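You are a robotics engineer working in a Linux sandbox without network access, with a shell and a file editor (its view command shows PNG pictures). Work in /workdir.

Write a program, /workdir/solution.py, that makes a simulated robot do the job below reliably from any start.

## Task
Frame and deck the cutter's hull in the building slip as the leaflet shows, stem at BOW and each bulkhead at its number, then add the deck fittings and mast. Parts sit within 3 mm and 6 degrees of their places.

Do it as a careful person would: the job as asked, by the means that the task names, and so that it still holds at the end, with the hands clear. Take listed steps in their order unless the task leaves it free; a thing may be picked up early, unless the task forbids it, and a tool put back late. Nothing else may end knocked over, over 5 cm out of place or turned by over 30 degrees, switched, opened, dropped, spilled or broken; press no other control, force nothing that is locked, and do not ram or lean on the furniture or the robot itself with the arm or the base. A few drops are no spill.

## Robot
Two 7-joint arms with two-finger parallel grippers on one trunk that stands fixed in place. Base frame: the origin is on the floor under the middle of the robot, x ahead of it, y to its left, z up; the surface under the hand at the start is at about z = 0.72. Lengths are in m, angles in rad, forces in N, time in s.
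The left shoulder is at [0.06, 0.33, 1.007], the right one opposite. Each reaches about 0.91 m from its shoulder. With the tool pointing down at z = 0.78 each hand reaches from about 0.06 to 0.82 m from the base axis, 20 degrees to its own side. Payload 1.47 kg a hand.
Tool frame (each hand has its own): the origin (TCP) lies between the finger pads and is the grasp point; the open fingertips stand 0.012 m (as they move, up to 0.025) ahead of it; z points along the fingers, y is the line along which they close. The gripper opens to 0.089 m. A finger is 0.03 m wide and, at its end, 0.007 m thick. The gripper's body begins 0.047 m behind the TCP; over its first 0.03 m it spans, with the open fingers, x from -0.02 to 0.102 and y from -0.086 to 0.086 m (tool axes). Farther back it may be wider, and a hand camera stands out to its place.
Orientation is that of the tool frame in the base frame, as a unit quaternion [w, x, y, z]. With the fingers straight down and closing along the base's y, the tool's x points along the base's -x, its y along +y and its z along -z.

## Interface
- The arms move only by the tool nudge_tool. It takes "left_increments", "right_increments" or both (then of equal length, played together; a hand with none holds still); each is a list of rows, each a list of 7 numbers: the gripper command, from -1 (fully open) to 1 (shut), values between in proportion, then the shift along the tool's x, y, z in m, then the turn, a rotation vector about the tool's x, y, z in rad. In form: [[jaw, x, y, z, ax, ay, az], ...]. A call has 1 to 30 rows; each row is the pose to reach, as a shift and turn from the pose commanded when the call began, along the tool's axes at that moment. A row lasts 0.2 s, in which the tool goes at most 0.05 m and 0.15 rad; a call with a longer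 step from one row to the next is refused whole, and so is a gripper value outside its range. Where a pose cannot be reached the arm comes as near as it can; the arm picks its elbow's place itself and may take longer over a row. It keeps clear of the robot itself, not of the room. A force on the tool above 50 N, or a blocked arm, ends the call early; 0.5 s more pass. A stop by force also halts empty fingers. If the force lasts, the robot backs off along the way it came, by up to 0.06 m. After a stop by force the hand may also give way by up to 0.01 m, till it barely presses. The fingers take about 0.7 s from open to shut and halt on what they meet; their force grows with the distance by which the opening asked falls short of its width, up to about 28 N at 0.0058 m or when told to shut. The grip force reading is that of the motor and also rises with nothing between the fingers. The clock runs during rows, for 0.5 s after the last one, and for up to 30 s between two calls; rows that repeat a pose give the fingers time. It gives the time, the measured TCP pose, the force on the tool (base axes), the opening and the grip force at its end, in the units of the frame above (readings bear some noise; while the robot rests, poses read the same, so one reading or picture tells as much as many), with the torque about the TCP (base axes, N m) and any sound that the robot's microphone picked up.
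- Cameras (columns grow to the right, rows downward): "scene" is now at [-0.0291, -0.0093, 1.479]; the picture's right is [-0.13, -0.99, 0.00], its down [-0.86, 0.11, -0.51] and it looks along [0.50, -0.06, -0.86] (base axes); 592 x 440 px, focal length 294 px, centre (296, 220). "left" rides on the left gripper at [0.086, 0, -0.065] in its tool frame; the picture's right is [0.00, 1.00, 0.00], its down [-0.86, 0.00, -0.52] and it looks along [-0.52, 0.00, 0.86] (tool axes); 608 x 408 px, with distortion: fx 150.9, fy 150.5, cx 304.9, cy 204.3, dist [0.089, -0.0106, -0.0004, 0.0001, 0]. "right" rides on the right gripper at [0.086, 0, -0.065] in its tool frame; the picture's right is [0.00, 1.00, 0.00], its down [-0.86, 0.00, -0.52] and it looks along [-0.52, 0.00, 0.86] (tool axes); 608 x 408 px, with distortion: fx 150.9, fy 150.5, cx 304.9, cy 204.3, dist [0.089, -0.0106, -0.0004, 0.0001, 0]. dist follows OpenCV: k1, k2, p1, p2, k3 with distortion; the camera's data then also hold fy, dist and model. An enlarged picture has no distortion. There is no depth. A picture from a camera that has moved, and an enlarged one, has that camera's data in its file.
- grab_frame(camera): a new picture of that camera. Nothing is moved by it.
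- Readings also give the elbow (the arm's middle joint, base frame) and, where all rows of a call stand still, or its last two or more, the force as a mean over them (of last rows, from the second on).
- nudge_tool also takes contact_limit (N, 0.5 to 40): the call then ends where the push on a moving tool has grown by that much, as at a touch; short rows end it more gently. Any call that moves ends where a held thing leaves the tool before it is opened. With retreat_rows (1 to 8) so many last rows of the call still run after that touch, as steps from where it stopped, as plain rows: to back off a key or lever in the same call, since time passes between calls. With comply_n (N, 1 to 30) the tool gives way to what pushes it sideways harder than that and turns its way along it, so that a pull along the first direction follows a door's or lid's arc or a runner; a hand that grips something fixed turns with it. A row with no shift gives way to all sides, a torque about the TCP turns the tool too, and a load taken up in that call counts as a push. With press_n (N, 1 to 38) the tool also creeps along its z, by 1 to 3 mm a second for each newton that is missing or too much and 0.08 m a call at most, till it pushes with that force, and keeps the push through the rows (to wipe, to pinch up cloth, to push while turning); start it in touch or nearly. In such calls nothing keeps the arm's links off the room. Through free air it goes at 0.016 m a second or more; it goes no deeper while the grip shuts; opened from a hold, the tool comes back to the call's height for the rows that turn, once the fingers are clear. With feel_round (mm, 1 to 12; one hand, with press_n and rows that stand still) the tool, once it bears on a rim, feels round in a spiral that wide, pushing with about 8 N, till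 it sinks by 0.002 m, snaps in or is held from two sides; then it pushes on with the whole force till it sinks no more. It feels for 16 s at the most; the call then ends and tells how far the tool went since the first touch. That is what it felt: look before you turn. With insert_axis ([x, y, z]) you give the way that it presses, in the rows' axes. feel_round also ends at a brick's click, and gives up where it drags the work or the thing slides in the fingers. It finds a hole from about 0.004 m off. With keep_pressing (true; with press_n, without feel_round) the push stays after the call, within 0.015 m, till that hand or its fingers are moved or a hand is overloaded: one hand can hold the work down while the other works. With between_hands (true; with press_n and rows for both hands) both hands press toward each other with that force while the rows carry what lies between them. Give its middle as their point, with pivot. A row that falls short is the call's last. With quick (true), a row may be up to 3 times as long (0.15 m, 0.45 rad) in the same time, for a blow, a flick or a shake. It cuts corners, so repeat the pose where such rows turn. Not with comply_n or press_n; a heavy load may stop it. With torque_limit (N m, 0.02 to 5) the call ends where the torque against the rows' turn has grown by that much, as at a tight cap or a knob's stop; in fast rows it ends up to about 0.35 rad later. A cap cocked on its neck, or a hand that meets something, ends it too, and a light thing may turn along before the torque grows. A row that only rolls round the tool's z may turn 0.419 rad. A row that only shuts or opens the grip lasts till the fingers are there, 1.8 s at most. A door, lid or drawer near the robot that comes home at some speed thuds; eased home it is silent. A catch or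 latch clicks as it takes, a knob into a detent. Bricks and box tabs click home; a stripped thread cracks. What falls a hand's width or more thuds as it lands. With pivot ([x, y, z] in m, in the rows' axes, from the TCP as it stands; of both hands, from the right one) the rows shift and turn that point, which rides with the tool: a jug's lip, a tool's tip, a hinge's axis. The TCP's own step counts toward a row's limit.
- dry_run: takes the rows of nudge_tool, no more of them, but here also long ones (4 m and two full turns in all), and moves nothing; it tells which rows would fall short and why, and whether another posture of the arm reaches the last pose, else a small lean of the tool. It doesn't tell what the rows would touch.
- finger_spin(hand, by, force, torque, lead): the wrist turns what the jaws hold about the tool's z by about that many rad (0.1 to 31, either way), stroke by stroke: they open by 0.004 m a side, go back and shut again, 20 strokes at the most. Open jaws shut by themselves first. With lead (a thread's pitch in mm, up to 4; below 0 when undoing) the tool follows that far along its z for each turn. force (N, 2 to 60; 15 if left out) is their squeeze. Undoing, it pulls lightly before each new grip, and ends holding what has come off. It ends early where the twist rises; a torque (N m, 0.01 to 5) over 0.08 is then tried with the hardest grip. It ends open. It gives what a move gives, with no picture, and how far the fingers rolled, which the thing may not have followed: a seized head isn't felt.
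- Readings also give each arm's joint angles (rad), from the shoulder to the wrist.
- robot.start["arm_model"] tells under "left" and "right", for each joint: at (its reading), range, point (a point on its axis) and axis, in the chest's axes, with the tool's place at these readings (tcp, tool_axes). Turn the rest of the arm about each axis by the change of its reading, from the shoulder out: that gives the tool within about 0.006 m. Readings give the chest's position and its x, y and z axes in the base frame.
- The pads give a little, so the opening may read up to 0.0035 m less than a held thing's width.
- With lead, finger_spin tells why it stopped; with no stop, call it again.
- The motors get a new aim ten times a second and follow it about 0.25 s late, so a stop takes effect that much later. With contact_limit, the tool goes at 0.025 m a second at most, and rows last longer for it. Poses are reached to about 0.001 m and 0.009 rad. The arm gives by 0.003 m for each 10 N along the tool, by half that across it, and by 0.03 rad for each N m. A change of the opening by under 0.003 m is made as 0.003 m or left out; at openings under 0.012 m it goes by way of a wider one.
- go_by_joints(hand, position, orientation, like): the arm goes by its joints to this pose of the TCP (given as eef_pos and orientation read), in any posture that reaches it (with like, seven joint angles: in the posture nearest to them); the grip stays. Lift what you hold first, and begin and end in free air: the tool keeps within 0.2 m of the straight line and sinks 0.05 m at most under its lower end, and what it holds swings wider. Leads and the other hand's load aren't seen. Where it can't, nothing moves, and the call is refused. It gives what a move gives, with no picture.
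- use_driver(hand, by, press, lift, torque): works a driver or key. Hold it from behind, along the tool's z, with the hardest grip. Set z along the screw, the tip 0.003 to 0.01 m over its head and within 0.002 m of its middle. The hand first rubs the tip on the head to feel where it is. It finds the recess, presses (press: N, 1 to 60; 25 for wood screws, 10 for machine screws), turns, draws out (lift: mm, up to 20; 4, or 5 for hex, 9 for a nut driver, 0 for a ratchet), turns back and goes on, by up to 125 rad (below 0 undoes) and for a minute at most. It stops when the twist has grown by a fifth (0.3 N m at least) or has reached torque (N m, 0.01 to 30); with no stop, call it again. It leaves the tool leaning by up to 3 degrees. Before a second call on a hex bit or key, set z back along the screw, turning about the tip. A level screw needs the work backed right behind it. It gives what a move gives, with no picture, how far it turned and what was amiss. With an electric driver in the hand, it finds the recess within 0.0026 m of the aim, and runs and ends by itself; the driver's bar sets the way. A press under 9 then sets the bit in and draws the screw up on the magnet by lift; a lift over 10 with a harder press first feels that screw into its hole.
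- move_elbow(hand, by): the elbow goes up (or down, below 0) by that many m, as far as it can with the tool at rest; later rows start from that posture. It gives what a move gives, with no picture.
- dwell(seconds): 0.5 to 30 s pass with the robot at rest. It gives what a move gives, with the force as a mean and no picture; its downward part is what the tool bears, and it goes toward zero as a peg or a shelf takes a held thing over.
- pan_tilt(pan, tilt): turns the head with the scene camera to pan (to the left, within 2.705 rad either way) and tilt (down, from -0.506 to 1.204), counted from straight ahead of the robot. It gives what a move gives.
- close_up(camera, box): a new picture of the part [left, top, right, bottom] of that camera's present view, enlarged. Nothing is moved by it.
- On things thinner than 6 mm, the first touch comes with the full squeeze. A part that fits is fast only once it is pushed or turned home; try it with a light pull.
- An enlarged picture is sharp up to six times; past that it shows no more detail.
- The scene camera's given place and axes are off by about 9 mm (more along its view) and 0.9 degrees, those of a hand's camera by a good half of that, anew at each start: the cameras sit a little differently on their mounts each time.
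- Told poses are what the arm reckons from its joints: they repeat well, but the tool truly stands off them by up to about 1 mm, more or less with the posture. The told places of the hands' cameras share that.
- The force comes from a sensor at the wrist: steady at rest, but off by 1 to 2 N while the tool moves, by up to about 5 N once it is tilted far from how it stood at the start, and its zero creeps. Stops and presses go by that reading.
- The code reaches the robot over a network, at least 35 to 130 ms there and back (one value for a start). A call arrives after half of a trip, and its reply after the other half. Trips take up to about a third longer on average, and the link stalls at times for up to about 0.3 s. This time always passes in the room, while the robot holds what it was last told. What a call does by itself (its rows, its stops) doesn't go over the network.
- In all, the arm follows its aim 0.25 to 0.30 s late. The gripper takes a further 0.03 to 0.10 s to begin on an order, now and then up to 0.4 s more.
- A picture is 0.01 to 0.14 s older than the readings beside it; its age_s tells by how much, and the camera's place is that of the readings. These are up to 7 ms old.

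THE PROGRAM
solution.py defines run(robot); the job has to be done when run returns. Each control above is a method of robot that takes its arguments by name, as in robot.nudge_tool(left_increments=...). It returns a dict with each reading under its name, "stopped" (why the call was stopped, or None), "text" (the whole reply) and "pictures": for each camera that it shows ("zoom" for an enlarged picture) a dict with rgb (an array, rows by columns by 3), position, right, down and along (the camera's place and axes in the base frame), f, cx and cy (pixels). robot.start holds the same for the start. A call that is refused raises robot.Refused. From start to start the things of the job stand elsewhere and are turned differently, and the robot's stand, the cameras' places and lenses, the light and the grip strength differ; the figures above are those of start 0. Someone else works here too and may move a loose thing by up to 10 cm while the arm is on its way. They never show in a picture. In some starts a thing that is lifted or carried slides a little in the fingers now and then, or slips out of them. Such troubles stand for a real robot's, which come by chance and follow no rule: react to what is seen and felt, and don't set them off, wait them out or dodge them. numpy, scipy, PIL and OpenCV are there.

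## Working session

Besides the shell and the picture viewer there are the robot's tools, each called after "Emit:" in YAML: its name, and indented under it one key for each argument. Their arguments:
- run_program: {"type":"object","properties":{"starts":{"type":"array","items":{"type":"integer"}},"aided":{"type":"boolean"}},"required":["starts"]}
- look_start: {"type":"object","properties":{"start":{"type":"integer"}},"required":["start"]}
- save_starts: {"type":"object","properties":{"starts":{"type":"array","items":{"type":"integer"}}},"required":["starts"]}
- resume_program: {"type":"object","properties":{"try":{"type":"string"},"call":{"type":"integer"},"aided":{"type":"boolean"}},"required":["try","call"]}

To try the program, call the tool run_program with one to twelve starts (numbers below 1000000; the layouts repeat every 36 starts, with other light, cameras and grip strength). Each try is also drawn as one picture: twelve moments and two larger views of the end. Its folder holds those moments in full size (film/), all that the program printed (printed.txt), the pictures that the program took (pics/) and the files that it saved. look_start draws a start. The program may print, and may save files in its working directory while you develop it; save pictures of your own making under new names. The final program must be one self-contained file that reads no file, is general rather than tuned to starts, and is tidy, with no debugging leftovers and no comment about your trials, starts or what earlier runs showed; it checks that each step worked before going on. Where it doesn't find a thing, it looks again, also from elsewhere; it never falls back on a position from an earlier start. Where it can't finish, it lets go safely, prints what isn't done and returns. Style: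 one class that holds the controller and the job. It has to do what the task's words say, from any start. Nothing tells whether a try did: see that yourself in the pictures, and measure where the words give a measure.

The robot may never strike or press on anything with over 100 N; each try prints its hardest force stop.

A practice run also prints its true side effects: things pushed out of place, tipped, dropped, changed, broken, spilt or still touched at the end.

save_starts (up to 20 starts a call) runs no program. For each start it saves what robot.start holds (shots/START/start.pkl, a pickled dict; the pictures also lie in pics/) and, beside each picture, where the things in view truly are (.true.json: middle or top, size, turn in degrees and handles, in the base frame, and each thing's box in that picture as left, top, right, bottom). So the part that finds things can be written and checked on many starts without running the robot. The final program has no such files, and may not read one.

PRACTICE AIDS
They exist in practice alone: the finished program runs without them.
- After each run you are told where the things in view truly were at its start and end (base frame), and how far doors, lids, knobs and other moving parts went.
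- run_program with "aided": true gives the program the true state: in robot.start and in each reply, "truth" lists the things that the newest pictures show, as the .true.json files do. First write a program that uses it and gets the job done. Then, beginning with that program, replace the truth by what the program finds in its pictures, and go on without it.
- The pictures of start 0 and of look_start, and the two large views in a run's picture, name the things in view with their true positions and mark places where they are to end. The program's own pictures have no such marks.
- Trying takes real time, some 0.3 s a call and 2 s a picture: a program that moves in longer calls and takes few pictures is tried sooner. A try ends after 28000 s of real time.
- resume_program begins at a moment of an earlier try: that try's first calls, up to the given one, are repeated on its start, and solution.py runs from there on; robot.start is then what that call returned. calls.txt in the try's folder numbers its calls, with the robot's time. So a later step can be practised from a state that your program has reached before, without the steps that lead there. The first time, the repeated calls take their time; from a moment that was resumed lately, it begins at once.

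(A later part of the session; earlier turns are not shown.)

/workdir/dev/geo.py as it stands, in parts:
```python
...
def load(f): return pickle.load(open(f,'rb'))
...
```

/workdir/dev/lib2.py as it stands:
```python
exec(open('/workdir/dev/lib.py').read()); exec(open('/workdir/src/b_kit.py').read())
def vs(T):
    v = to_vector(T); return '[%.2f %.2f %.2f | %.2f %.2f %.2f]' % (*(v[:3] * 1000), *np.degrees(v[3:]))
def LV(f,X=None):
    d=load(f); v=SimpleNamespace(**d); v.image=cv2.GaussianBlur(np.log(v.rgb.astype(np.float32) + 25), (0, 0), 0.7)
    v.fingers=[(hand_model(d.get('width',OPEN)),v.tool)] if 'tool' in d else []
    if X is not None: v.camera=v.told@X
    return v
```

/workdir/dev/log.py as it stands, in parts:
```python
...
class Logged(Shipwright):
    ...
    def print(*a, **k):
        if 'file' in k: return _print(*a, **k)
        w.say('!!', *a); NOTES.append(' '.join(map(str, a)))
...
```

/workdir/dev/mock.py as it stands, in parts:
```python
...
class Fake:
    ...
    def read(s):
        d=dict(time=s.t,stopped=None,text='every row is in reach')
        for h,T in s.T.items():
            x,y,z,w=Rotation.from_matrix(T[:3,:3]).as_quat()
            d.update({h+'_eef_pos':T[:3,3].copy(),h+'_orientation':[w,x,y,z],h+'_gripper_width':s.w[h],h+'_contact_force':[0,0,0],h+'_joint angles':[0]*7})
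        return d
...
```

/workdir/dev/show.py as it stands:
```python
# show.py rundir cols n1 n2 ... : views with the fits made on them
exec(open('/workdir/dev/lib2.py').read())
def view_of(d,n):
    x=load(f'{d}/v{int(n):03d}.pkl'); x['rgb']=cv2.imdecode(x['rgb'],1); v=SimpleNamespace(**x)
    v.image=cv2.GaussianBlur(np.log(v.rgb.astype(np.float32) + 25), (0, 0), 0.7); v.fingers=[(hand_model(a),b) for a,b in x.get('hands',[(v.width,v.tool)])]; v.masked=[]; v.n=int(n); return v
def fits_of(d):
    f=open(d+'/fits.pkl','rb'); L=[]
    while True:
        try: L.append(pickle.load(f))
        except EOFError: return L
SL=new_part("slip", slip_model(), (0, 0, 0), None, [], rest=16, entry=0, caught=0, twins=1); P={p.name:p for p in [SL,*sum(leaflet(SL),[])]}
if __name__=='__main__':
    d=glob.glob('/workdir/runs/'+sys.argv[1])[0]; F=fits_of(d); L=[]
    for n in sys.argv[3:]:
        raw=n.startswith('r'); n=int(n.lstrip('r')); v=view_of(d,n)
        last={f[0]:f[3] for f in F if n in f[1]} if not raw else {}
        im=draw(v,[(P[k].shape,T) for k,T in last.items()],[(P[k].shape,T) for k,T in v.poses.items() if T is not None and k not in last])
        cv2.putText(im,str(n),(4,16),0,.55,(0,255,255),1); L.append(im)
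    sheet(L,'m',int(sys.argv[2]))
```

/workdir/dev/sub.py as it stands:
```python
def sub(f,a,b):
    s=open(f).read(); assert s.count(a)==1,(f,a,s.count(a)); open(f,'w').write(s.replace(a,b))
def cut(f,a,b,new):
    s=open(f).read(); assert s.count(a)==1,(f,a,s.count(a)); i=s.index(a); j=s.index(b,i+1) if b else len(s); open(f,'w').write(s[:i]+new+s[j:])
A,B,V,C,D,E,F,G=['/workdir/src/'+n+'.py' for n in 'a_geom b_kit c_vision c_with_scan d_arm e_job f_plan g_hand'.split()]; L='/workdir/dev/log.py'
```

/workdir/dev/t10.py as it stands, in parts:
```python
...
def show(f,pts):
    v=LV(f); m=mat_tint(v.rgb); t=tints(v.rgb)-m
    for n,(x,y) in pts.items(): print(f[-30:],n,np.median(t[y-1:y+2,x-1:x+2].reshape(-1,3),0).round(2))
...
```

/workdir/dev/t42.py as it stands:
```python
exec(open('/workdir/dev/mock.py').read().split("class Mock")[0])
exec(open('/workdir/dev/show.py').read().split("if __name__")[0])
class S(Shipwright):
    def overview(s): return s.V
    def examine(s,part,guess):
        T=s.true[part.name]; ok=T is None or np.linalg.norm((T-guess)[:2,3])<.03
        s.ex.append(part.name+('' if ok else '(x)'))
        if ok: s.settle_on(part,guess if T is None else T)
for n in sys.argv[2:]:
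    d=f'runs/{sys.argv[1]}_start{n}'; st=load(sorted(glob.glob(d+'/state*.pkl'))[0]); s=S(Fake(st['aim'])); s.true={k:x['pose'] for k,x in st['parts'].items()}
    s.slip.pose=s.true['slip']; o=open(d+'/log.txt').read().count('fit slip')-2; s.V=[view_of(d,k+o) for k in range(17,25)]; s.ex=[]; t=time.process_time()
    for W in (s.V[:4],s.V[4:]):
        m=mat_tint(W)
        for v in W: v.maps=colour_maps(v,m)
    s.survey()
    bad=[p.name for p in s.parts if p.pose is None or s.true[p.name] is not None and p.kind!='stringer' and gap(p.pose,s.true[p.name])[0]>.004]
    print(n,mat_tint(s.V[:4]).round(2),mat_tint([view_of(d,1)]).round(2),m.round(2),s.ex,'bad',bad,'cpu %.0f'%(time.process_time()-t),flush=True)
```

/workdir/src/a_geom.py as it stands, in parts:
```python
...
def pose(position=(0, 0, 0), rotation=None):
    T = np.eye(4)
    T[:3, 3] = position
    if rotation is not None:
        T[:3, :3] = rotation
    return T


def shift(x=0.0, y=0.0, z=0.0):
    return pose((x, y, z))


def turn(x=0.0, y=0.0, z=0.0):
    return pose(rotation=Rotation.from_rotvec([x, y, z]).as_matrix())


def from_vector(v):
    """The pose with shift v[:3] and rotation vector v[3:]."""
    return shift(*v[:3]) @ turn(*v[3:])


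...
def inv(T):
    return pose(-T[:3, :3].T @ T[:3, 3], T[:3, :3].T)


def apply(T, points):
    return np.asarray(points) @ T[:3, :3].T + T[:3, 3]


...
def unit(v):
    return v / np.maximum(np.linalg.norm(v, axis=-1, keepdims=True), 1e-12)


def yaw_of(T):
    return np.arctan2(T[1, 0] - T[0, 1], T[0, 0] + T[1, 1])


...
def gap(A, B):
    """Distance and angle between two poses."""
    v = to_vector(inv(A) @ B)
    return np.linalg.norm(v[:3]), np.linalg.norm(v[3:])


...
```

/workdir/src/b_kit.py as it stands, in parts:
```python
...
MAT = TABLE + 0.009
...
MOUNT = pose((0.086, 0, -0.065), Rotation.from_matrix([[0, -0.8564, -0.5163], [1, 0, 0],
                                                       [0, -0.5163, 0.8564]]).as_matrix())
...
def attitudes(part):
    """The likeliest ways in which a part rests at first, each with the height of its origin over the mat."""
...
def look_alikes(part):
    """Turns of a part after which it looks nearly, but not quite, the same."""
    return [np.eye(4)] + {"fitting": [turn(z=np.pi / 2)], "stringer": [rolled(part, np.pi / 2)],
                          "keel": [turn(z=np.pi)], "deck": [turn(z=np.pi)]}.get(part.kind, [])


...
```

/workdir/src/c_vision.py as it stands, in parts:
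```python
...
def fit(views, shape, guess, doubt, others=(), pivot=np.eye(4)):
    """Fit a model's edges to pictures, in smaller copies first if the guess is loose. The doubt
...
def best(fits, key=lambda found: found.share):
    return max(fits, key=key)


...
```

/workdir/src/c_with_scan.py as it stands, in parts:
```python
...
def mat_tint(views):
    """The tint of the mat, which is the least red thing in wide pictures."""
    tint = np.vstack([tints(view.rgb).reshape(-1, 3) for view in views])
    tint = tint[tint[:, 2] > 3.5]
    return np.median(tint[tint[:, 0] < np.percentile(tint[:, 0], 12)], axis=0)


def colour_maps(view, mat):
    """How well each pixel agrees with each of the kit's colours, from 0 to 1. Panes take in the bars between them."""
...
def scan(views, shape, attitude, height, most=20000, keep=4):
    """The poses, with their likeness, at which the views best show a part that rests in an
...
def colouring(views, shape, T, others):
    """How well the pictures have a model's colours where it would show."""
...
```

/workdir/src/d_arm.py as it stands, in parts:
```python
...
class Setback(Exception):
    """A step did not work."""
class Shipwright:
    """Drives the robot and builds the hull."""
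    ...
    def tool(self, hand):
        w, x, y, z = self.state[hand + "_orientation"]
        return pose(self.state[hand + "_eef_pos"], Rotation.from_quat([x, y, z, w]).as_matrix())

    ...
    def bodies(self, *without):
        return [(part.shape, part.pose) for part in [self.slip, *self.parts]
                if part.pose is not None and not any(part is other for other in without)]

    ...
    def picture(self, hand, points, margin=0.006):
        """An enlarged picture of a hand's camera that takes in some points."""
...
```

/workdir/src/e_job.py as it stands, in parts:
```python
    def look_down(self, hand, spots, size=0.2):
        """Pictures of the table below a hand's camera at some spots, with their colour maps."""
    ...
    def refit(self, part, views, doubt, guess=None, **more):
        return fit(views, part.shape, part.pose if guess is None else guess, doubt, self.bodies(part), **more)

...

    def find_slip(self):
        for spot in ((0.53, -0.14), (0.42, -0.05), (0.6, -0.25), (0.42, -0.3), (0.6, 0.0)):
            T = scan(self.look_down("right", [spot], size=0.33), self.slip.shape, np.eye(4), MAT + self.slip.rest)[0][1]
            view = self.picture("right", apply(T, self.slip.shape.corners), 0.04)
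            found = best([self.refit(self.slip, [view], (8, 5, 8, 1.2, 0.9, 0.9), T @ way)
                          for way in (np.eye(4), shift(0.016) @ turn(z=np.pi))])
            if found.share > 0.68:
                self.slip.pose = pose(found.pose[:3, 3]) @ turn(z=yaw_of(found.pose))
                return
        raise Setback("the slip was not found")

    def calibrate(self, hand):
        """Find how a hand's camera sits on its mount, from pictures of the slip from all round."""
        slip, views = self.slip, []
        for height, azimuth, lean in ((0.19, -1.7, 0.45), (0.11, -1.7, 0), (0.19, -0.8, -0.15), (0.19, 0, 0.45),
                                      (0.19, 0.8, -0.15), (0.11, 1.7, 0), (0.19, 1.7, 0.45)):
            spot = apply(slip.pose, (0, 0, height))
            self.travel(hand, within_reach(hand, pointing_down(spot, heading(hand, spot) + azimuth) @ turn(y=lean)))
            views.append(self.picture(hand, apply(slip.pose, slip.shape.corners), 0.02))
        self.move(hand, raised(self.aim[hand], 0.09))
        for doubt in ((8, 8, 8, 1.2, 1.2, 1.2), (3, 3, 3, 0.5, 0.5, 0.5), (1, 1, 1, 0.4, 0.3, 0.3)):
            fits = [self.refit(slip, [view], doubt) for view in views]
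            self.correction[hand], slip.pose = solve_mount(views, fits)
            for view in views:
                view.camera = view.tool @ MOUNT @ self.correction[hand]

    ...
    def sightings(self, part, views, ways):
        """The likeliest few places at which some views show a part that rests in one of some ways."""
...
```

View /workdir/pics/m.png

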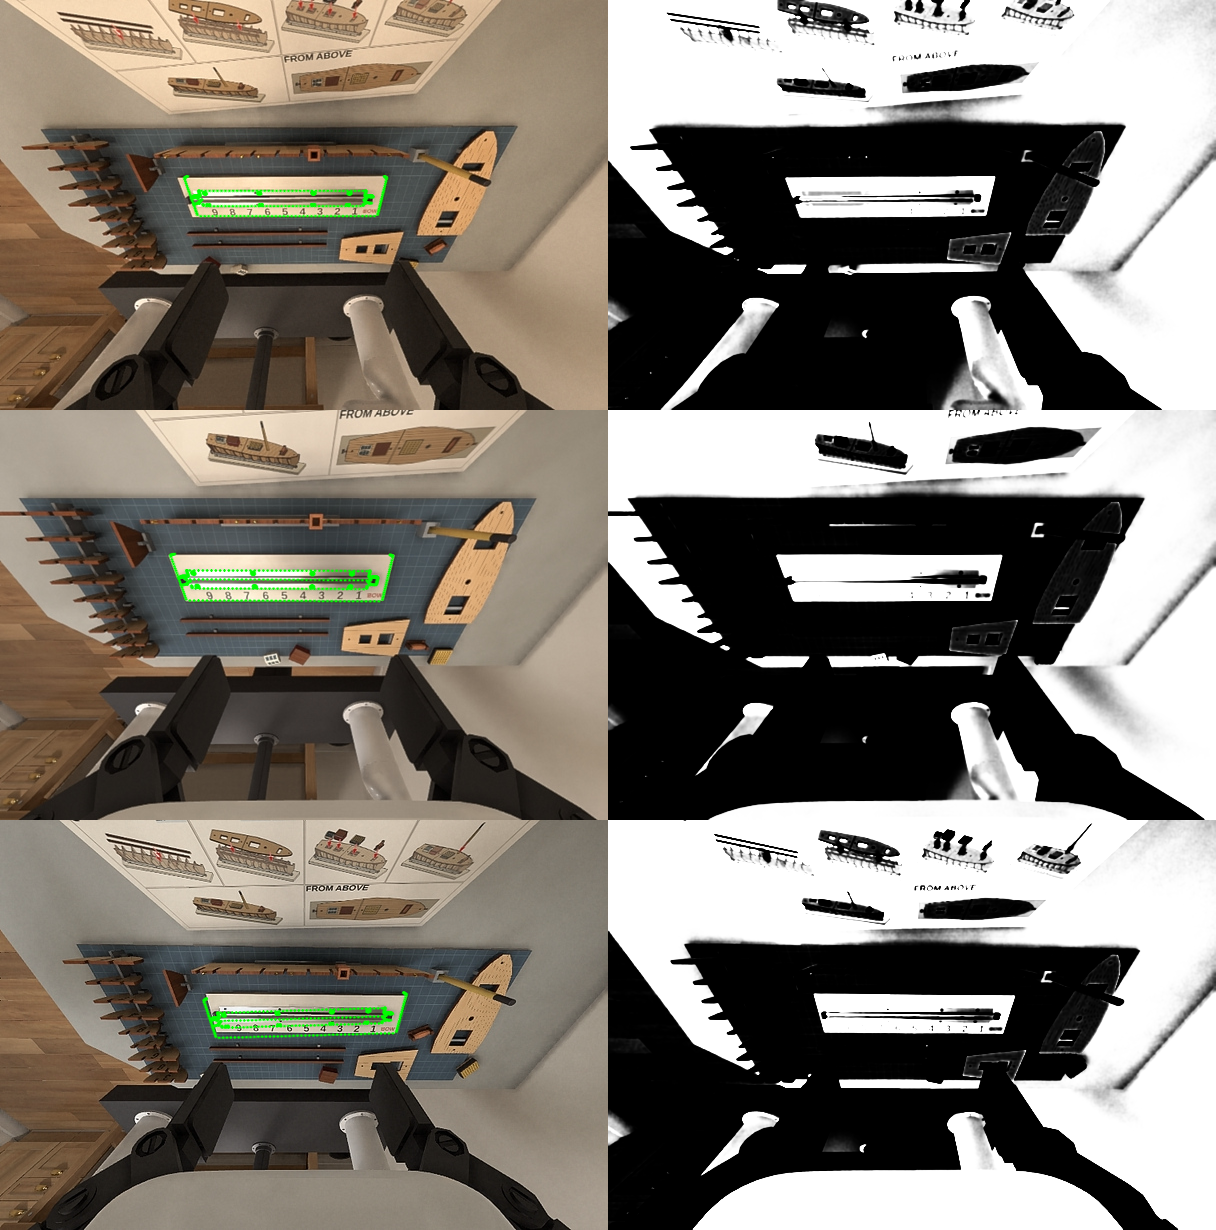

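```bash
cd /workdir && cat > dev/t44.py <<'EOF'
exec(open('/workdir/dev/show.py').read().split("if __name__")[0])
rng=np.random.default_rng(int(sys.argv[1])); res=[]
for n in sys.argv[2:]:
  d=f'runs/023_start{n}'; st=load(glob.glob(d+'/state*.pkl')[0]); X=st['correction']['right']; true=st['parts']['slip']['pose']
  for trial in range(4):
    E=inv(X) if trial==0 else from_vector(rng.normal(size=6)*[.005,.006,.012,.009,.009,.009])
    a,b=view_of(d,1),view_of(d,2)
    for v in (a,b): v.camera=v.tool@MOUNT@X@E
    a.maps=colour_maps(a,mat_tint([a])); T=scan([a],SL.shape,np.eye(4),MAT+SL.rest)[0][1]; out=[]
    want=b.camera@inv(b.tool@MOUNT@X)@true
    ray=unit(T[:3,3]-b.camera[:3,3])
    for steps,doubt in (((0,),(8,5,8,1.2,.9,.9)),((0,-.012,.012),(6,4,5,1.2,.9,.9)),((0,-.008,.008,-.016,.016),(4,3,4,1.,.8,.8))):
        t=time.process_time()
        f=best([fit([b],SL.shape,pose(s*ray)@T@way,doubt) for s in steps for way in (np.eye(4),shift(.016)@turn(z=np.pi))])
        ok=f.share>.68; good=gap(f.pose,want)[0]<.004 and gap(f.pose,want)[1]<.1
        out.append(('OK ' if good else 'WRONG') if ok else 'no '); out.append('%.2f %.0fs'%(f.share,time.process_time()-t))
    print(n,vs(E),*out,flush=True)
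EOF
export OMP_NUM_THREADS=1; python3 dev/t44.py 1 0 12 18 26 > /tmp/a.txt 2>&1 & python3 dev/t44.py 2 3 15 29 35 > /tmp/b.txt 2>&1; wait; cat /tmp/a.txt /tmp/b.txt
```

```text
0 [0.60 0.98 -11.61 | -0.08 -0.06 -0.31] OK  0.91 0s OK  0.91 1s OK  0.91 1s
0 [1.73 4.93 3.97 | -0.67 0.47 0.23] OK  0.91 0s OK  0.91 1s OK  0.91 1s
0 [-2.68 3.49 4.37 | 0.15 0.01 0.28] OK  0.91 0s OK  0.91 1s OK  0.91 1s
0 [-3.68 -0.98 -5.79 | 0.31 0.02 -0.15] OK  0.91 0s OK  0.91 1s OK  0.91 1s
12 [0.60 -6.59 -9.50 | 0.54 -0.07 -0.08] OK  0.86 0s OK  0.86 1s OK  0.86 1s
12 [-3.91 -1.54 0.10 | -0.14 0.67 0.52] no  0.53 0s no  0.54 1s no  0.53 1s
12 [-13.56 -11.33 -2.10 | -0.22 0.11 0.11] OK  0.86 0s OK  0.87 1s no  0.57 1s
12 [10.59 -6.67 -4.53 | 1.05 0.33 0.34] OK  0.86 0s OK  0.86 1s no  0.49 1s
18 [0.56 -5.80 1.95 | 0.19 -0.72 0.39] OK  0.92 0s OK  0.92 1s OK  0.92 1s
18 [-2.57 -9.89 2.01 | 0.06 -0.63 -0.35] OK  0.92 0s OK  0.92 1s OK  0.92 1s
18 [-0.36 -5.67 -1.18 | 0.05 0.02 -0.26] no  0.00 0s no  0.00 0s no  0.00 0s
18 [2.97 5.35 3.85 | -0.42 0.38 -0.26] no  0.36 0s no  0.38 1s no  0.36 1s
26 [0.60 -2.24 7.89 | -0.52 -0.40 -0.28] OK  0.84 0s OK  0.85 1s OK  0.84 1s
26 [4.40 -6.43 10.97 | -0.01 -0.64 -0.16] OK  0.84 0s OK  0.84 2s OK  0.80 1s
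26 [0.27 1.64 -11.79 | -0.57 0.10 -0.24] no  0.28 1s no  0.27 1s no  0.27 1s
26 [1.18 4.56 -19.79 | 0.13 0.63 -0.15] no  0.30 0s no  0.32 1s no  0.31 1s
3 [-2.16 -3.24 3.82 | -0.33 0.27 -0.36] OK  0.93 0s OK  0.93 1s OK  0.92 1s
3 [0.95 -3.14 -4.96 | -1.26 0.93 0.59] OK  0.92 0s OK  0.92 1s OK  0.92 1s
3 [-1.63 4.64 3.37 | -0.29 0.50 -0.16] OK  0.93 0s OK  0.93 1s OK  0.92 1s
3 [-1.64 -4.75 5.46 | -0.05 0.28 -0.31] OK  0.93 0s OK  0.93 1s OK  0.93 1s
15 [3.89 -2.66 1.98 | -0.25 0.07 0.15] OK  0.92 0s OK  0.92 1s OK  0.92 1s
15 [0.63 -5.35 10.10 | 0.10 0.17 0.21] OK  0.92 0s OK  0.92 1s OK  0.92 1s
15 [-5.05 4.70 24.68 | -0.84 -0.89 -0.78] OK  0.92 0s OK  0.92 1s OK  0.92 1s
15 [4.21 0.77 12.94 | 0.37 0.11 0.15] OK  0.91 0s OK  0.92 1s OK  0.92 1s
29 [0.08 -2.48 -10.71 | -0.31 0.14 0.19] OK  0.90 0s OK  0.90 1s OK  0.90 1s
29 [-0.85 5.21 -13.56 | -0.22 0.13 0.93] OK  0.90 0s OK  0.90 1s OK  0.90 1s
29 [-3.82 -6.47 -6.76 | 0.50 -0.12 0.68] OK  0.90 0s OK  0.90 1s OK  0.90 1s
29 [-9.36 6.77 12.42 | -0.73 0.08 0.63] OK  0.90 0s OK  0.90 1s OK  0.90 1s
35 [0.07 4.05 8.47 | 0.09 0.71 -0.31] OK  0.95 0s OK  0.95 1s OK  0.95 1s
35 [0.44 6.00 28.50 | 0.14 -0.14 -0.40] OK  0.95 0s OK  0.95 1s OK  0.94 1s
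35 [3.24 -1.18 -2.14 | -0.05 0.34 -0.55] OK  0.95 0s OK  0.95 1s OK  0.95 1s
35 [-7.65 -14.60 14.38 | 0.04 0.78 -0.00] OK  0.95 0s OK  0.95 1s WRONG 0.71 1s
```

```bash
cd /workdir && python3 - <<'EOF'
exec(open('dev/sub.py').read())
cut(E,'    def find_slip(','    def calibrate(','''    def find_slip(self):
        """Find the slip, and which end of it is the bow: that one stands out farther past the rails."""
        slip, ends = self.slip, (np.eye(4), shift(0.016) @ turn(z=np.pi))
        for spot in ((0.53, -0.14), (0.42, -0.05), (0.6, -0.25), (0.42, -0.3), (0.6, 0.0)):
            T = scan(self.look_down("right", [spot], 0.33), slip.shape, np.eye(4), MAT + slip.rest, 150000)[0][1]
            view = self.picture("right", apply(T, slip.shape.corners), 0.04)
            for doubt in ((8, 5, 8, 1.2, 0.9, 0.9), (4, 2, 4, 1, 0.5, 0.5)):
                found = best([self.refit(slip, [view], doubt, T @ end) for end in ends])
                T = found.pose
            if found.share > 0.7:
                slip.pose = pose(T[:3, 3]) @ turn(z=yaw_of(T))
                return
        raise Setback("the slip was not found")

''')
s=open('dev/t44.py').read()
s=s.replace("MAT+SL.rest)[0][1]; out=[]","MAT+SL.rest,150000)[0][1]; out=[]").replace("(((0,),(8,5,8,1.2,.9,.9)),((0,-.012,.012),(6,4,5,1.2,.9,.9)),((0,-.008,.008,-.016,.016),(4,3,4,1.,.8,.8)))","(((0,),(8,5,8,1.2,.9,.9)),((0,),(4,2,4,1,.5,.5)))").replace("        ok=f.share","        T=f.pose; ok=f.share")
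open('dev/t44.py','w').write(s)
EOF
export OMP_NUM_THREADS=1; python3 dev/t44.py 1 0 12 18 26 9 > /tmp/a.txt 2>&1 & python3 dev/t44.py 2 3 15 29 35 32 > /tmp/b.txt 2>&1; wait; cat /tmp/a.txt /tmp/b.txt | cut -d']' -f2 | sort | uniq -c; grep mast runs/023_start15/log.txt runs/023_start5/log.txt runs/023_start3/log.txt runs/023_start29/log.txt runs/023_start23/log.txt runs/023_start0/log.txt| cut -c1-150
```

```text
      1  OK  0.80 0s OK  0.80 0s
      2  OK  0.81 0s OK  0.81 0s
      1  OK  0.81 1s OK  0.81 0s
      3  OK  0.84 0s OK  0.84 0s
      1  OK  0.85 0s OK  0.84 0s
      2  OK  0.86 0s OK  0.86 0s
      2  OK  0.87 0s OK  0.86 0s
      4  OK  0.90 0s OK  0.90 0s
      5  OK  0.91 0s OK  0.91 0s
      3  OK  0.92 0s OK  0.91 0s
      9  OK  0.92 0s OK  0.92 0s
      2  OK  0.93 0s OK  0.92 0s
      1  OK  0.93 0s OK  0.93 0s
      3  OK  0.95 0s OK  0.95 0s
      1  WRONG 0.70 0s OK  0.95 0s
runs/023_start15/log.txt: 102  148.3 found mast [492.19 -569.97 726.47 | -1.07 0.55 -42.20]
runs/023_start5/log.txt: 100  147.2 found mast [536.20 -502.06 731.02 | -0.06 -0.28 -58.41]
runs/023_start3/log.txt:  94  140.3 found mast [635.27 -299.04 730.65 | 0.55 0.13 -30.98]
runs/023_start29/log.txt:  93  139.4 found mast [583.92 -504.82 734.18 | -0.65 -0.09 -59.88]
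runs/023_start23/log.txt:  91  140.7 found mast [684.88 -351.60 731.16 | -0.14 -0.12 -58.91]
runs/023_start0/log.txt: 105  148.8 found mast [535.63 -351.51 731.93 | 0.06 -0.16 -63.56]
```

```bash
cd /workdir && cat > dev/t45.py <<'EOF'
exec(open('/workdir/dev/t42.py').read().split("for n in sys.argv")[0])
class S2(S):
    def recognise(s,part,views):
        if part.kind=='frame': return Shipwright.recognise(s,part,views)
        G=s.sightings(part,views,attitudes(part)[:1])
        F=[best([s.refit(part, views, (5, 3, 2, 1, 1, 1), T @ way) for way in look_alikes(part)]) for T in G]
        print('   %-18s'%part.name,' | '.join('%s sh %.2f/%.2f n %d c %.2f'%((f.pose[:2,3]*1e3).round(),f.share,f.worst,f.count,colouring(views,part.shape,f.pose,s.bodies(part))) for f in sorted(F,key=lambda f:-f.share)[:3]))
        Shipwright.recognise(s,part,views)
exec("for n in sys.argv"+open('/workdir/dev/t42.py').read().split("for n in sys.argv")[1].replace('S(Fake','S2(Fake'))
EOF
export OMP_NUM_THREADS=1; python3 dev/t45.py 023 15 26 0 > /tmp/a.txt 2>&1 & python3 dev/t45.py 023 35 29 9 > /tmp/b.txt 2>&1; wait; cat /tmp/a.txt /tmp/b.txt
```

```text
   keel               [ 749. -141.] sh 0.75/0.40 n 1297 c 0.84 | [ 749. -194.] sh 0.52/0.46 n 1292 c 0.67 | [ 751. -167.] sh 0.52/0.37 n 1157 c 0.66
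   fore deck          [ 663. -512.] sh 0.87/0.57 n 749 c 0.83 | [ 507. -393.] sh 0.37/0.25 n 995 c 0.53 | [ 501. -339.] sh 0.29/0.19 n 944 c 0.48
   aft deck           [ 508. -353.] sh 0.80/0.28 n 726 c 0.76 | [ 536. -380.] sh 0.39/0.27 n 707 c 0.46 | [ 509. -403.] sh 0.35/0.27 n 661 c 0.45
   port stringer      [521. -82.] sh 0.83/0.24 n 589 c 0.55 | [559. -82.] sh 0.80/0.34 n 516 c 0.54 | [559. -59.] sh 0.62/0.18 n 511 c 0.53
   starboard stringer [559. -82.] sh 0.80/0.31 n 477 c 0.54 | [559. -40.] sh 0.60/0.38 n 480 c 0.51 | [ 559. -114.] sh 0.56/0.25 n 498 c 0.49
   mast               [ 496. -565.] sh 0.87/0.89 n 79 c 0.38 | [ 476. -555.] sh 0.71/0.69 n 73 c 0.36 | [ 736. -397.] sh 0.60/0.70 n 242 c 0.60
15 [-0.13  0.01  4.41] [-0.13  0.02  4.53] [-0.14  0.02  4.5 ] ['grating', 'companion', 'windlass', 'skylight'] bad ['mast'] cpu 47
   keel               [598. -92.] sh 0.84/0.69 n 1235 c 0.82 | [370.  90.] sh 0.56/0.48 n 778 c 0.13 | [ 599. -127.] sh 0.52/0.40 n 1189 c 0.60
   fore deck          [ 513. -462.] sh 0.82/0.58 n 699 c 0.82 | [ 365. -267.] sh 0.38/0.29 n 1052 c 0.49 | [ 365. -330.] sh 0.30/0.26 n 935 c 0.54
   aft deck           [ 358. -303.] sh 0.86/0.44 n 681 c 0.75 | [ 386. -332.] sh 0.36/0.15 n 638 c 0.48 | [ 327. -331.] sh 0.35/0.36 n 515 c 0.53
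   port stringer      [370. -32.] sh 0.94/0.87 n 592 c 0.54 | [408. -32.] sh 0.91/0.84 n 569 c 0.54 | [370. -10.] sh 0.77/0.56 n 574 c 0.53
   starboard stringer [408. -32.] sh 0.91/0.83 n 538 c 0.54 | [408. -11.] sh 0.74/0.46 n 547 c 0.53 | [407.  79.] sh 0.64/0.66 n 526 c 0.47
   mast               [ 586. -351.] sh 0.87/0.87 n 206 c 0.57 | [ 339. -507.] sh 0.40/0.40 n 50 c 0.40 | [ 307. -482.] sh 0.39/0.30 n 101 c 0.39
26 [-0.12  0.02  4.46] [-0.08  0.06  4.3 ] [-0.1   0.07  4.47] ['grating', 'companion', 'windlass', 'skylight'] bad [] cpu 48
   keel               [548. -92.] sh 0.85/0.82 n 1229 c 0.85 | [548. -35.] sh 0.55/0.48 n 1186 c 0.59 | [ 549. -126.] sh 0.53/0.52 n 1185 c 0.62
   fore deck          [ 463. -462.] sh 0.94/0.85 n 764 c 0.83 | [ 306. -331.] sh 0.35/0.26 n 954 c 0.52 | [ 297. -278.] sh 0.31/0.28 n 867 c 0.50
   aft deck           [ 308. -303.] sh 0.89/0.45 n 678 c 0.76 | [ 335. -334.] sh 0.41/0.22 n 635 c 0.46 | [ 308. -353.] sh 0.38/0.26 n 637 c 0.45
   port stringer      [320. -32.] sh 0.93/0.86 n 596 c 0.52 | [358. -32.] sh 0.85/0.22 n 540 c 0.51
   starboard stringer [358. -32.] sh 0.86/0.22 n 539 c 0.51 | [364.   6.] sh 0.63/0.46 n 416 c 0.16 | [357.  78.] sh 0.63/0.35 n 591 c 0.37
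   mast               [ 536. -351.] sh 0.88/0.89 n 217 c 0.64 | [ 270. -444.] sh 0.53/0.34 n 60 c 0.15 | [ 254. -410.] sh 0.43/0.32 n 165 c 0.62
0 [-0.13  0.03  4.54] [-0.03  0.05  4.38] [-0.06  0.05  4.46] ['grating', 'companion', 'windlass', 'skylight'] bad [] cpu 47
   keel               [549. -41.] sh 0.85/0.78 n 1220 c 0.82 | [549. -94.] sh 0.60/0.50 n 1207 c 0.66 | [549. -69.] sh 0.56/0.50 n 1160 c 0.61
   fore deck          [ 463. -411.] sh 0.98/0.92 n 732 c 0.84 | [ 308. -279.] sh 0.38/0.36 n 922 c 0.52 | [ 300. -232.] sh 0.33/0.18 n 873 c 0.46
   aft deck           [ 308. -252.] sh 0.92/0.62 n 664 c 0.79 | [ 335. -282.] sh 0.42/0.17 n 649 c 0.45 | [ 299. -286.] sh 0.38/0.34 n 571 c 0.39
   port stringer      [320.  18.] sh 0.91/0.63 n 592 c 0.58 | [358.  18.] sh 0.89/0.57 n 573 c 0.51 | [327.  38.] sh 0.68/0.57 n 569 c 0.14
   starboard stringer [358.  18.] sh 0.89/0.57 n 573 c 0.51 | [358.  40.] sh 0.74/0.45 n 550 c 0.51 | [358. -21.] sh 0.61/0.60 n 594 c 0.45
   mast               [ 299. -435.] sh 0.92/0.92 n 26 c 0.37 | [ 536. -302.] sh 0.92/0.90 n 226 c 0.64 | [ 288. -466.] sh 0.37/0.39 n 71 c 0.90
35 [-0.05  0.02  4.53] [-0.06  0.01  4.3 ] [-0.09  0.01  4.4 ] ['grating', 'companion', 'windlass', 'skylight'] bad ['mast'] cpu 48
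   keel               [ 598. -242.] sh 0.79/0.44 n 1239 c 0.85 | [ 598. -204.] sh 0.62/0.60 n 1266 c 0.67 | [ 598. -295.] sh 0.56/0.39 n 1276 c 0.67
   fore deck          [ 511. -611.] sh 0.88/0.63 n 761 c 0.83 | [ 356. -484.] sh 0.40/0.36 n 936 c 0.51 | [ 348. -423.] sh 0.28/0.19 n 881 c 0.46
   aft deck           [ 357. -452.] sh 0.90/0.70 n 706 c 0.75 | [ 357. -501.] sh 0.39/0.32 n 623 c 0.45 | [ 384. -479.] sh 0.39/0.16 n 639 c 0.46
   port stringer      [ 370. -181.] sh 0.91/0.88 n 595 c 0.51 | [ 408. -181.] sh 0.88/0.71 n 536 c 0.52 | [ 376. -145.] sh 0.72/0.57 n 561 c 0.13
   starboard stringer [ 408. -181.] sh 0.87/0.71 n 536 c 0.52 | [ 408. -162.] sh 0.72/0.77 n 521 c 0.53 | [ 408. -212.] sh 0.65/0.53 n 554 c 0.48
   mast               [ 584. -505.] sh 0.74/0.81 n 215 c 0.61 | [ 338. -592.] sh 0.56/0.54 n 52 c 0.63 | [ 336. -566.] sh 0.47/0.43 n 76 c 0.73
29 [-0.06  0.02  4.49] [-0.07  0.03  4.45] [-0.08  0.03  4.49] ['grating', 'companion', 'windlass', 'skylight'] bad [] cpu 48
   keel               [549. -42.] sh 0.88/0.49 n 1250 c 0.87 | [549. -69.] sh 0.52/0.25 n 1184 c 0.65 | [320. 152.] sh 0.50/0.39 n 1183 c 0.10
   fore deck          [ 463. -412.] sh 0.88/0.68 n 758 c 0.83 | [ 305. -289.] sh 0.32/0.27 n 886 c 0.53 | [ 301. -239.] sh 0.30/0.20 n 883 c 0.48
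   aft deck           [ 307. -253.] sh 0.85/0.31 n 701 c 0.76 | [ 304. -216.] sh 0.38/0.35 n 739 c 0.43 | [ 309. -301.] sh 0.36/0.35 n 630 c 0.47
   port stringer      [320.  18.] sh 0.86/0.25 n 583 c 0.53 | [358.  18.] sh 0.82/0.41 n 515 c 0.54
   starboard stringer [358.  18.] sh 0.82/0.41 n 515 c 0.54 | [364. 133.] sh 0.59/0.36 n 390 c 0.17
   mast               [ 250. -450.] sh 0.47/0.43 n 122 c 0.60 | [ 282. -442.] sh 0.40/0.37 n 59 c 0.36
   mast               [ 536. -300.] sh 0.76/0.79 n 226 c 0.60 | [ 276. -421.] sh 0.70/0.78 n 75 c 0.47 | [ 254. -452.] sh 0.45/0.39 n 105 c 0.69
9 [-0.11 -0.01  4.34] [-0.09  0.02  4.37] [-0.12  0.03  4.42] ['grating', 'companion', 'windlass', 'skylight'] bad ['mast'] cpu 50
```

```bash
cd /workdir && ls && wc -l src/* && cat mk.sh && cat src/e_job.py
```

```text
dev
mk.sh
mont.py
pics
runs
shots
solution.py
src
start0
tab.py
  212 src/a_geom.py
  430 src/b_kit.py
  213 src/c_vision.py
  252 src/c_with_scan.py
  215 src/d_arm.py
  202 src/e_job.py
  103 src/f_plan.py
  248 src/g_hand.py
 1875 total
#!/bin/bash
cd /workdir; cat src/[a-z]_*.py "$@" > solution.py; python3 -c "import ast;ast.parse(open('solution.py').read())"

    def look_down(self, hand, spots, size=0.2):
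        """Pictures of the table below a hand's camera at some spots, with their colour maps."""
        views, frame = [], [(a * size, b * size, 0.3) for a in (-0.6, 0.95) for b in (-1, 1)]
        self.open_up(hand)
        for x, y in spots:
            T = pointing_down((x, y, MAT + 0.3), 0)
            self.travel(hand, within_reach(hand, T))
            views.append(self.picture(hand, apply(T, frame)))
        self.mat[hand] = mat_tint(views)
        for view in views:
            view.maps = colour_maps(view, self.mat[hand])
        return views

    def look_round(self, hand, spot, azimuths, points):
        """Pictures of some points from above a spot, with the camera toward each of the azimuths."""
        views = []
        self.open_up(hand)
        for azimuth in azimuths:
            self.travel(hand, roomy(within_reach(hand, pointing_down(spot, azimuth)), self.cloud()))
            views.append(self.picture(hand, points))
        return views

    def look_twice(self, hand, T, points):
        """Two pictures from over a tool pose, the first with the wrist turned aside."""
        views = self.look_round(hand, T[:3, 3], [azimuth_of(T) - np.copysign(1.1, wrist_turn(hand, T))], points)
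        self.travel(hand, roomy(T, self.cloud()))
        return views + [self.picture(hand, points)]

    def nearest_hand(self, spot):
        return min(SHOULDERS, key=lambda hand: np.linalg.norm(spot - SHOULDERS[hand]) - 0.08 * (hand == self.busy))

    def refit(self, part, views, doubt, guess=None, **more):
        return fit(views, part.shape, part.pose if guess is None else guess, doubt, self.bodies(part), **more)

    # ------------------------------------------------------------ getting ready

    def prepare(self):
        for hand in SHOULDERS:
            self.move(hand, raised(self.aim[hand], CEILING - self.aim[hand][2, 3]))
            self.reset_posture(hand, parking(hand))
            self.parked.add(hand)
        self.find_slip()
        for hand in ("right", "left"):
            self.calibrate(hand)
        self.survey()

    def find_slip(self):
        """Find the slip, and which end of it is the bow: that one stands out farther past the rails."""
        slip, ends = self.slip, (np.eye(4), shift(0.016) @ turn(z=np.pi))
        for spot in ((0.53, -0.14), (0.42, -0.05), (0.6, -0.25), (0.42, -0.3), (0.6, 0.0)):
            T = scan(self.look_down("right", [spot], 0.33), slip.shape, np.eye(4), MAT + slip.rest, 150000)[0][1]
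            view = self.picture("right", apply(T, slip.shape.corners), 0.04)
            for doubt in ((8, 5, 8, 1.2, 0.9, 0.9), (4, 2, 4, 1, 0.5, 0.5)):
                found = best([self.refit(slip, [view], doubt, T @ end) for end in ends])
                T = found.pose
            if found.share > 0.7:
                slip.pose = pose(T[:3, 3]) @ turn(z=yaw_of(T))
                return
        raise Setback("the slip was not found")

    def calibrate(self, hand):
        """Find how a hand's camera sits on its mount, from pictures of the slip from all round."""
        slip, views = self.slip, []
        for height, azimuth, lean in ((0.19, -1.7, 0.45), (0.11, -1.7, 0), (0.19, -0.8, -0.15), (0.19, 0, 0.45),
                                      (0.19, 0.8, -0.15), (0.11, 1.7, 0), (0.19, 1.7, 0.45)):
            spot = apply(slip.pose, (0, 0, height))
            self.travel(hand, within_reach(hand, pointing_down(spot, heading(hand, spot) + azimuth) @ turn(y=lean)))
            views.append(self.picture(hand, apply(slip.pose, slip.shape.corners), 0.02))
        self.move(hand, raised(self.aim[hand], 0.09))
        for doubt in ((8, 8, 8, 1.2, 1.2, 1.2), (3, 3, 3, 0.5, 0.5, 0.5), (1, 1, 1, 0.4, 0.3, 0.3)):
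            fits = [self.refit(slip, [view], doubt) for view in views]
            self.correction[hand], slip.pose = solve_mount(views, fits)
            for view in views:
                view.camera = view.tool @ MOUNT @ self.correction[hand]

    def overview(self):
        """Pictures of the whole work area."""
        views = []
        for hand, inner, outer in (("left", 0.1, 0.33), ("right", -0.12, -0.36)):
            spots = [(-0.02, inner), (-0.02, outer), (-0.2, outer), (-0.2, inner)]
            views += self.look_down(hand, self.slip.pose[:2, 3] + spots)
        return views

    def survey(self):
        """Find the parts, the plainest first, each among what the ones before have left."""
        views = self.overview()
        order = ["keel", "deck", "stringer", "mast", "frame", "fitting"]
        parts = sorted(self.parts, key=lambda part: (order.index(part.kind), -len(part.shape.skin)))
        for part in 2 * parts:
            if not part.sure and part.kind != "fitting":
                self.recognise(part, views)
        for part in parts:
            for guess in [] if part.sure else self.sightings(part, views, attitudes(part)):
                if not part.sure:
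                    self.examine(part, guess)
            if part.sure:
                points = apply(part.pose, part.shape.skin[::5])
                self.racks[part.name] = points[(points[:, 2] < MAT + 0.025) & part.racked]

    def mask(self, views, *without):
        """Take the parts whose places are known out of the colour maps of some views."""
        for view in views:
            for shape, T in self.bodies(*without):
                if not any(T is done for done in view.masked):
                    blank(view, shape, T)
                    view.masked.append(T)

    def mat_area(self):
        """The least and greatest x and y of the slip and of the stands that have been found."""
        points = np.vstack([apply(self.slip.pose, self.slip.shape.corners), *self.racks.values()])
        return points[:, :2].min(0), points[:, :2].max(0)

    def sightings(self, part, views, ways):
        """The likeliest few places at which some views show a part that rests in one of some ways."""
        self.mask(views, part)
        found = []
        for attitude, height in ways:
            for likely, T in scan(views, part.shape, attitude, MAT + height):
                outside = np.linalg.norm(T[:2, 3] - np.clip(T[:2, 3], *self.mat_area())) * (not part.racked)
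                found.append((likely - 0.1 * tilt_of(T) - 3 * max(0, outside - 0.06), T))
        places = []
        for _, T in sorted(found, key=lambda hit: -hit[0]):
            if all(gap(T, other)[0] > 0.025 for other in places):
                places.append(T)
        return places[:4]

    def settle_on(self, part, T):
        """Note where a part is. Of the poses that look alike, the one nearest to its last or to the kit's counts."""
        like = part.haunts[-1] if part.haunts else self.slip.pose @ turn(z=0.7)
        part.pose, part.sure = nearest_twin(part, T, like), True

    def recognise(self, part, views):
        """Find a part on its stand in wide views; for a frame, any of those that are still missing."""
        guesses = self.sightings(part, views, attitudes(part)[:1])
        if part.kind != "frame":
            found = best([self.refit(part, views, (5, 3, 2, 1, 1, 1), T @ way)
                          for T in guesses for way in look_alikes(part)])
            if found.share > 0.72:
                self.settle_on(part, found.pose)
            return
        for T in guesses:
            near = [view for view in views if in_picture(view, project(view, T[:3, 3])[0], -40)]
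            fits = [(frame, self.refit(frame, near, (2, 7, 0.7, 0.7, 0.7, 1.5), T)) for frame in self.kin(part)]
            for frame, found in sorted(fits, key=lambda pair: -pair[1].share):
                if found.share > 0.62 and beam_match(near, frame.shape, found.pose) > 0.28:
                    self.settle_on(frame, found.pose)
                    break

    def kin(self, part):
        """The parts not yet found that could be taken for one."""
        return [other for other in self.parts if other.pose is None and other.kind == part.kind == "frame"
                or other is part and not part.sure]

    def look_over(self, points, height):
        """Three pictures of some points and what is near them, from at least a height over them."""
        spot = np.r_[(points.min(0) + points.max(0))[:2] / 2, points[:, 2].max() + height]
        hand = self.nearest_hand(spot)
        views = self.look_round(hand, spot, heading(hand, spot) + np.array([-1.2, 0, 1.2]), points)
        for view in views:
            view.maps = colour_maps(view, self.mat[hand])
        return views

    def make_out(self, part, views, guesses):
        """Fits of a part that may lie anywhere and anyhow in some views, the best first."""
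        others, (low, high) = self.bodies(part), self.mat_area()
        guesses = [*guesses, *hunt(views, part.shape, others, guesses, (low - 0.1, high + 0.1))]
        fits = [self.refit(part, views, loosely(part.shape, 4), T @ way) for T in guesses for way in look_alikes(part)]
        for found in fits:
            found.colouring = colouring(views, part.shape, found.pose, others)
        return sorted(fits, key=lambda found: -merit(found) - 0.4 * found.colouring)

    def examine(self, part, guess):
        """Look closely at where a part may be, and note it, or its kin, if it is there."""
        corners = apply(guess, part.shape.corners)
        views = self.look_over(np.r_[corners - (0.02, 0.02, 0), corners + (0.02, 0.02, 0)],
                               max(0.085, 0.5 * np.ptp(corners, axis=0).max()))
        first = self.make_out(part, views, [guess])[0]
        owner, found = max(((other, self.refit(other, views, loosely(other.shape, 2), first.pose))
                            for other in self.kin(part)), key=lambda pair: merit(pair[1]))
        if merit(found) > 0.62 and first.colouring > 0.35:
            self.settle_on(owner, found.pose)

    def find(self, part):
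        """Make sure of where a part is, looking ever more widely."""
        if part.pose is not None:
            part.haunts.append(part.pose)
        part.pose = None
        for reach in (0.12, 0.25, None) if part.haunts else (None, None):
            if reach:
                corners = apply(part.haunts[-1], part.shape.corners) * (1, 1, 0) + MAT * UP
                views = self.look_over(np.r_[corners - (reach, reach, 0), corners + (reach, reach, 0)], 0.15 + reach / 2)
            else:
                views = self.overview()
            tried = []
            for found in self.make_out(part, views, part.haunts[-2:]):
                if len(tried) < 3 and merit(found) > 0.35 and all(gap(found.pose, T)[0] > 0.03 for T in tried):
                    tried.append(found.pose)
                    self.examine(part, found.pose)
                    if part.sure:
                        return
        raise Setback(f"the {part.name} was not found")
```

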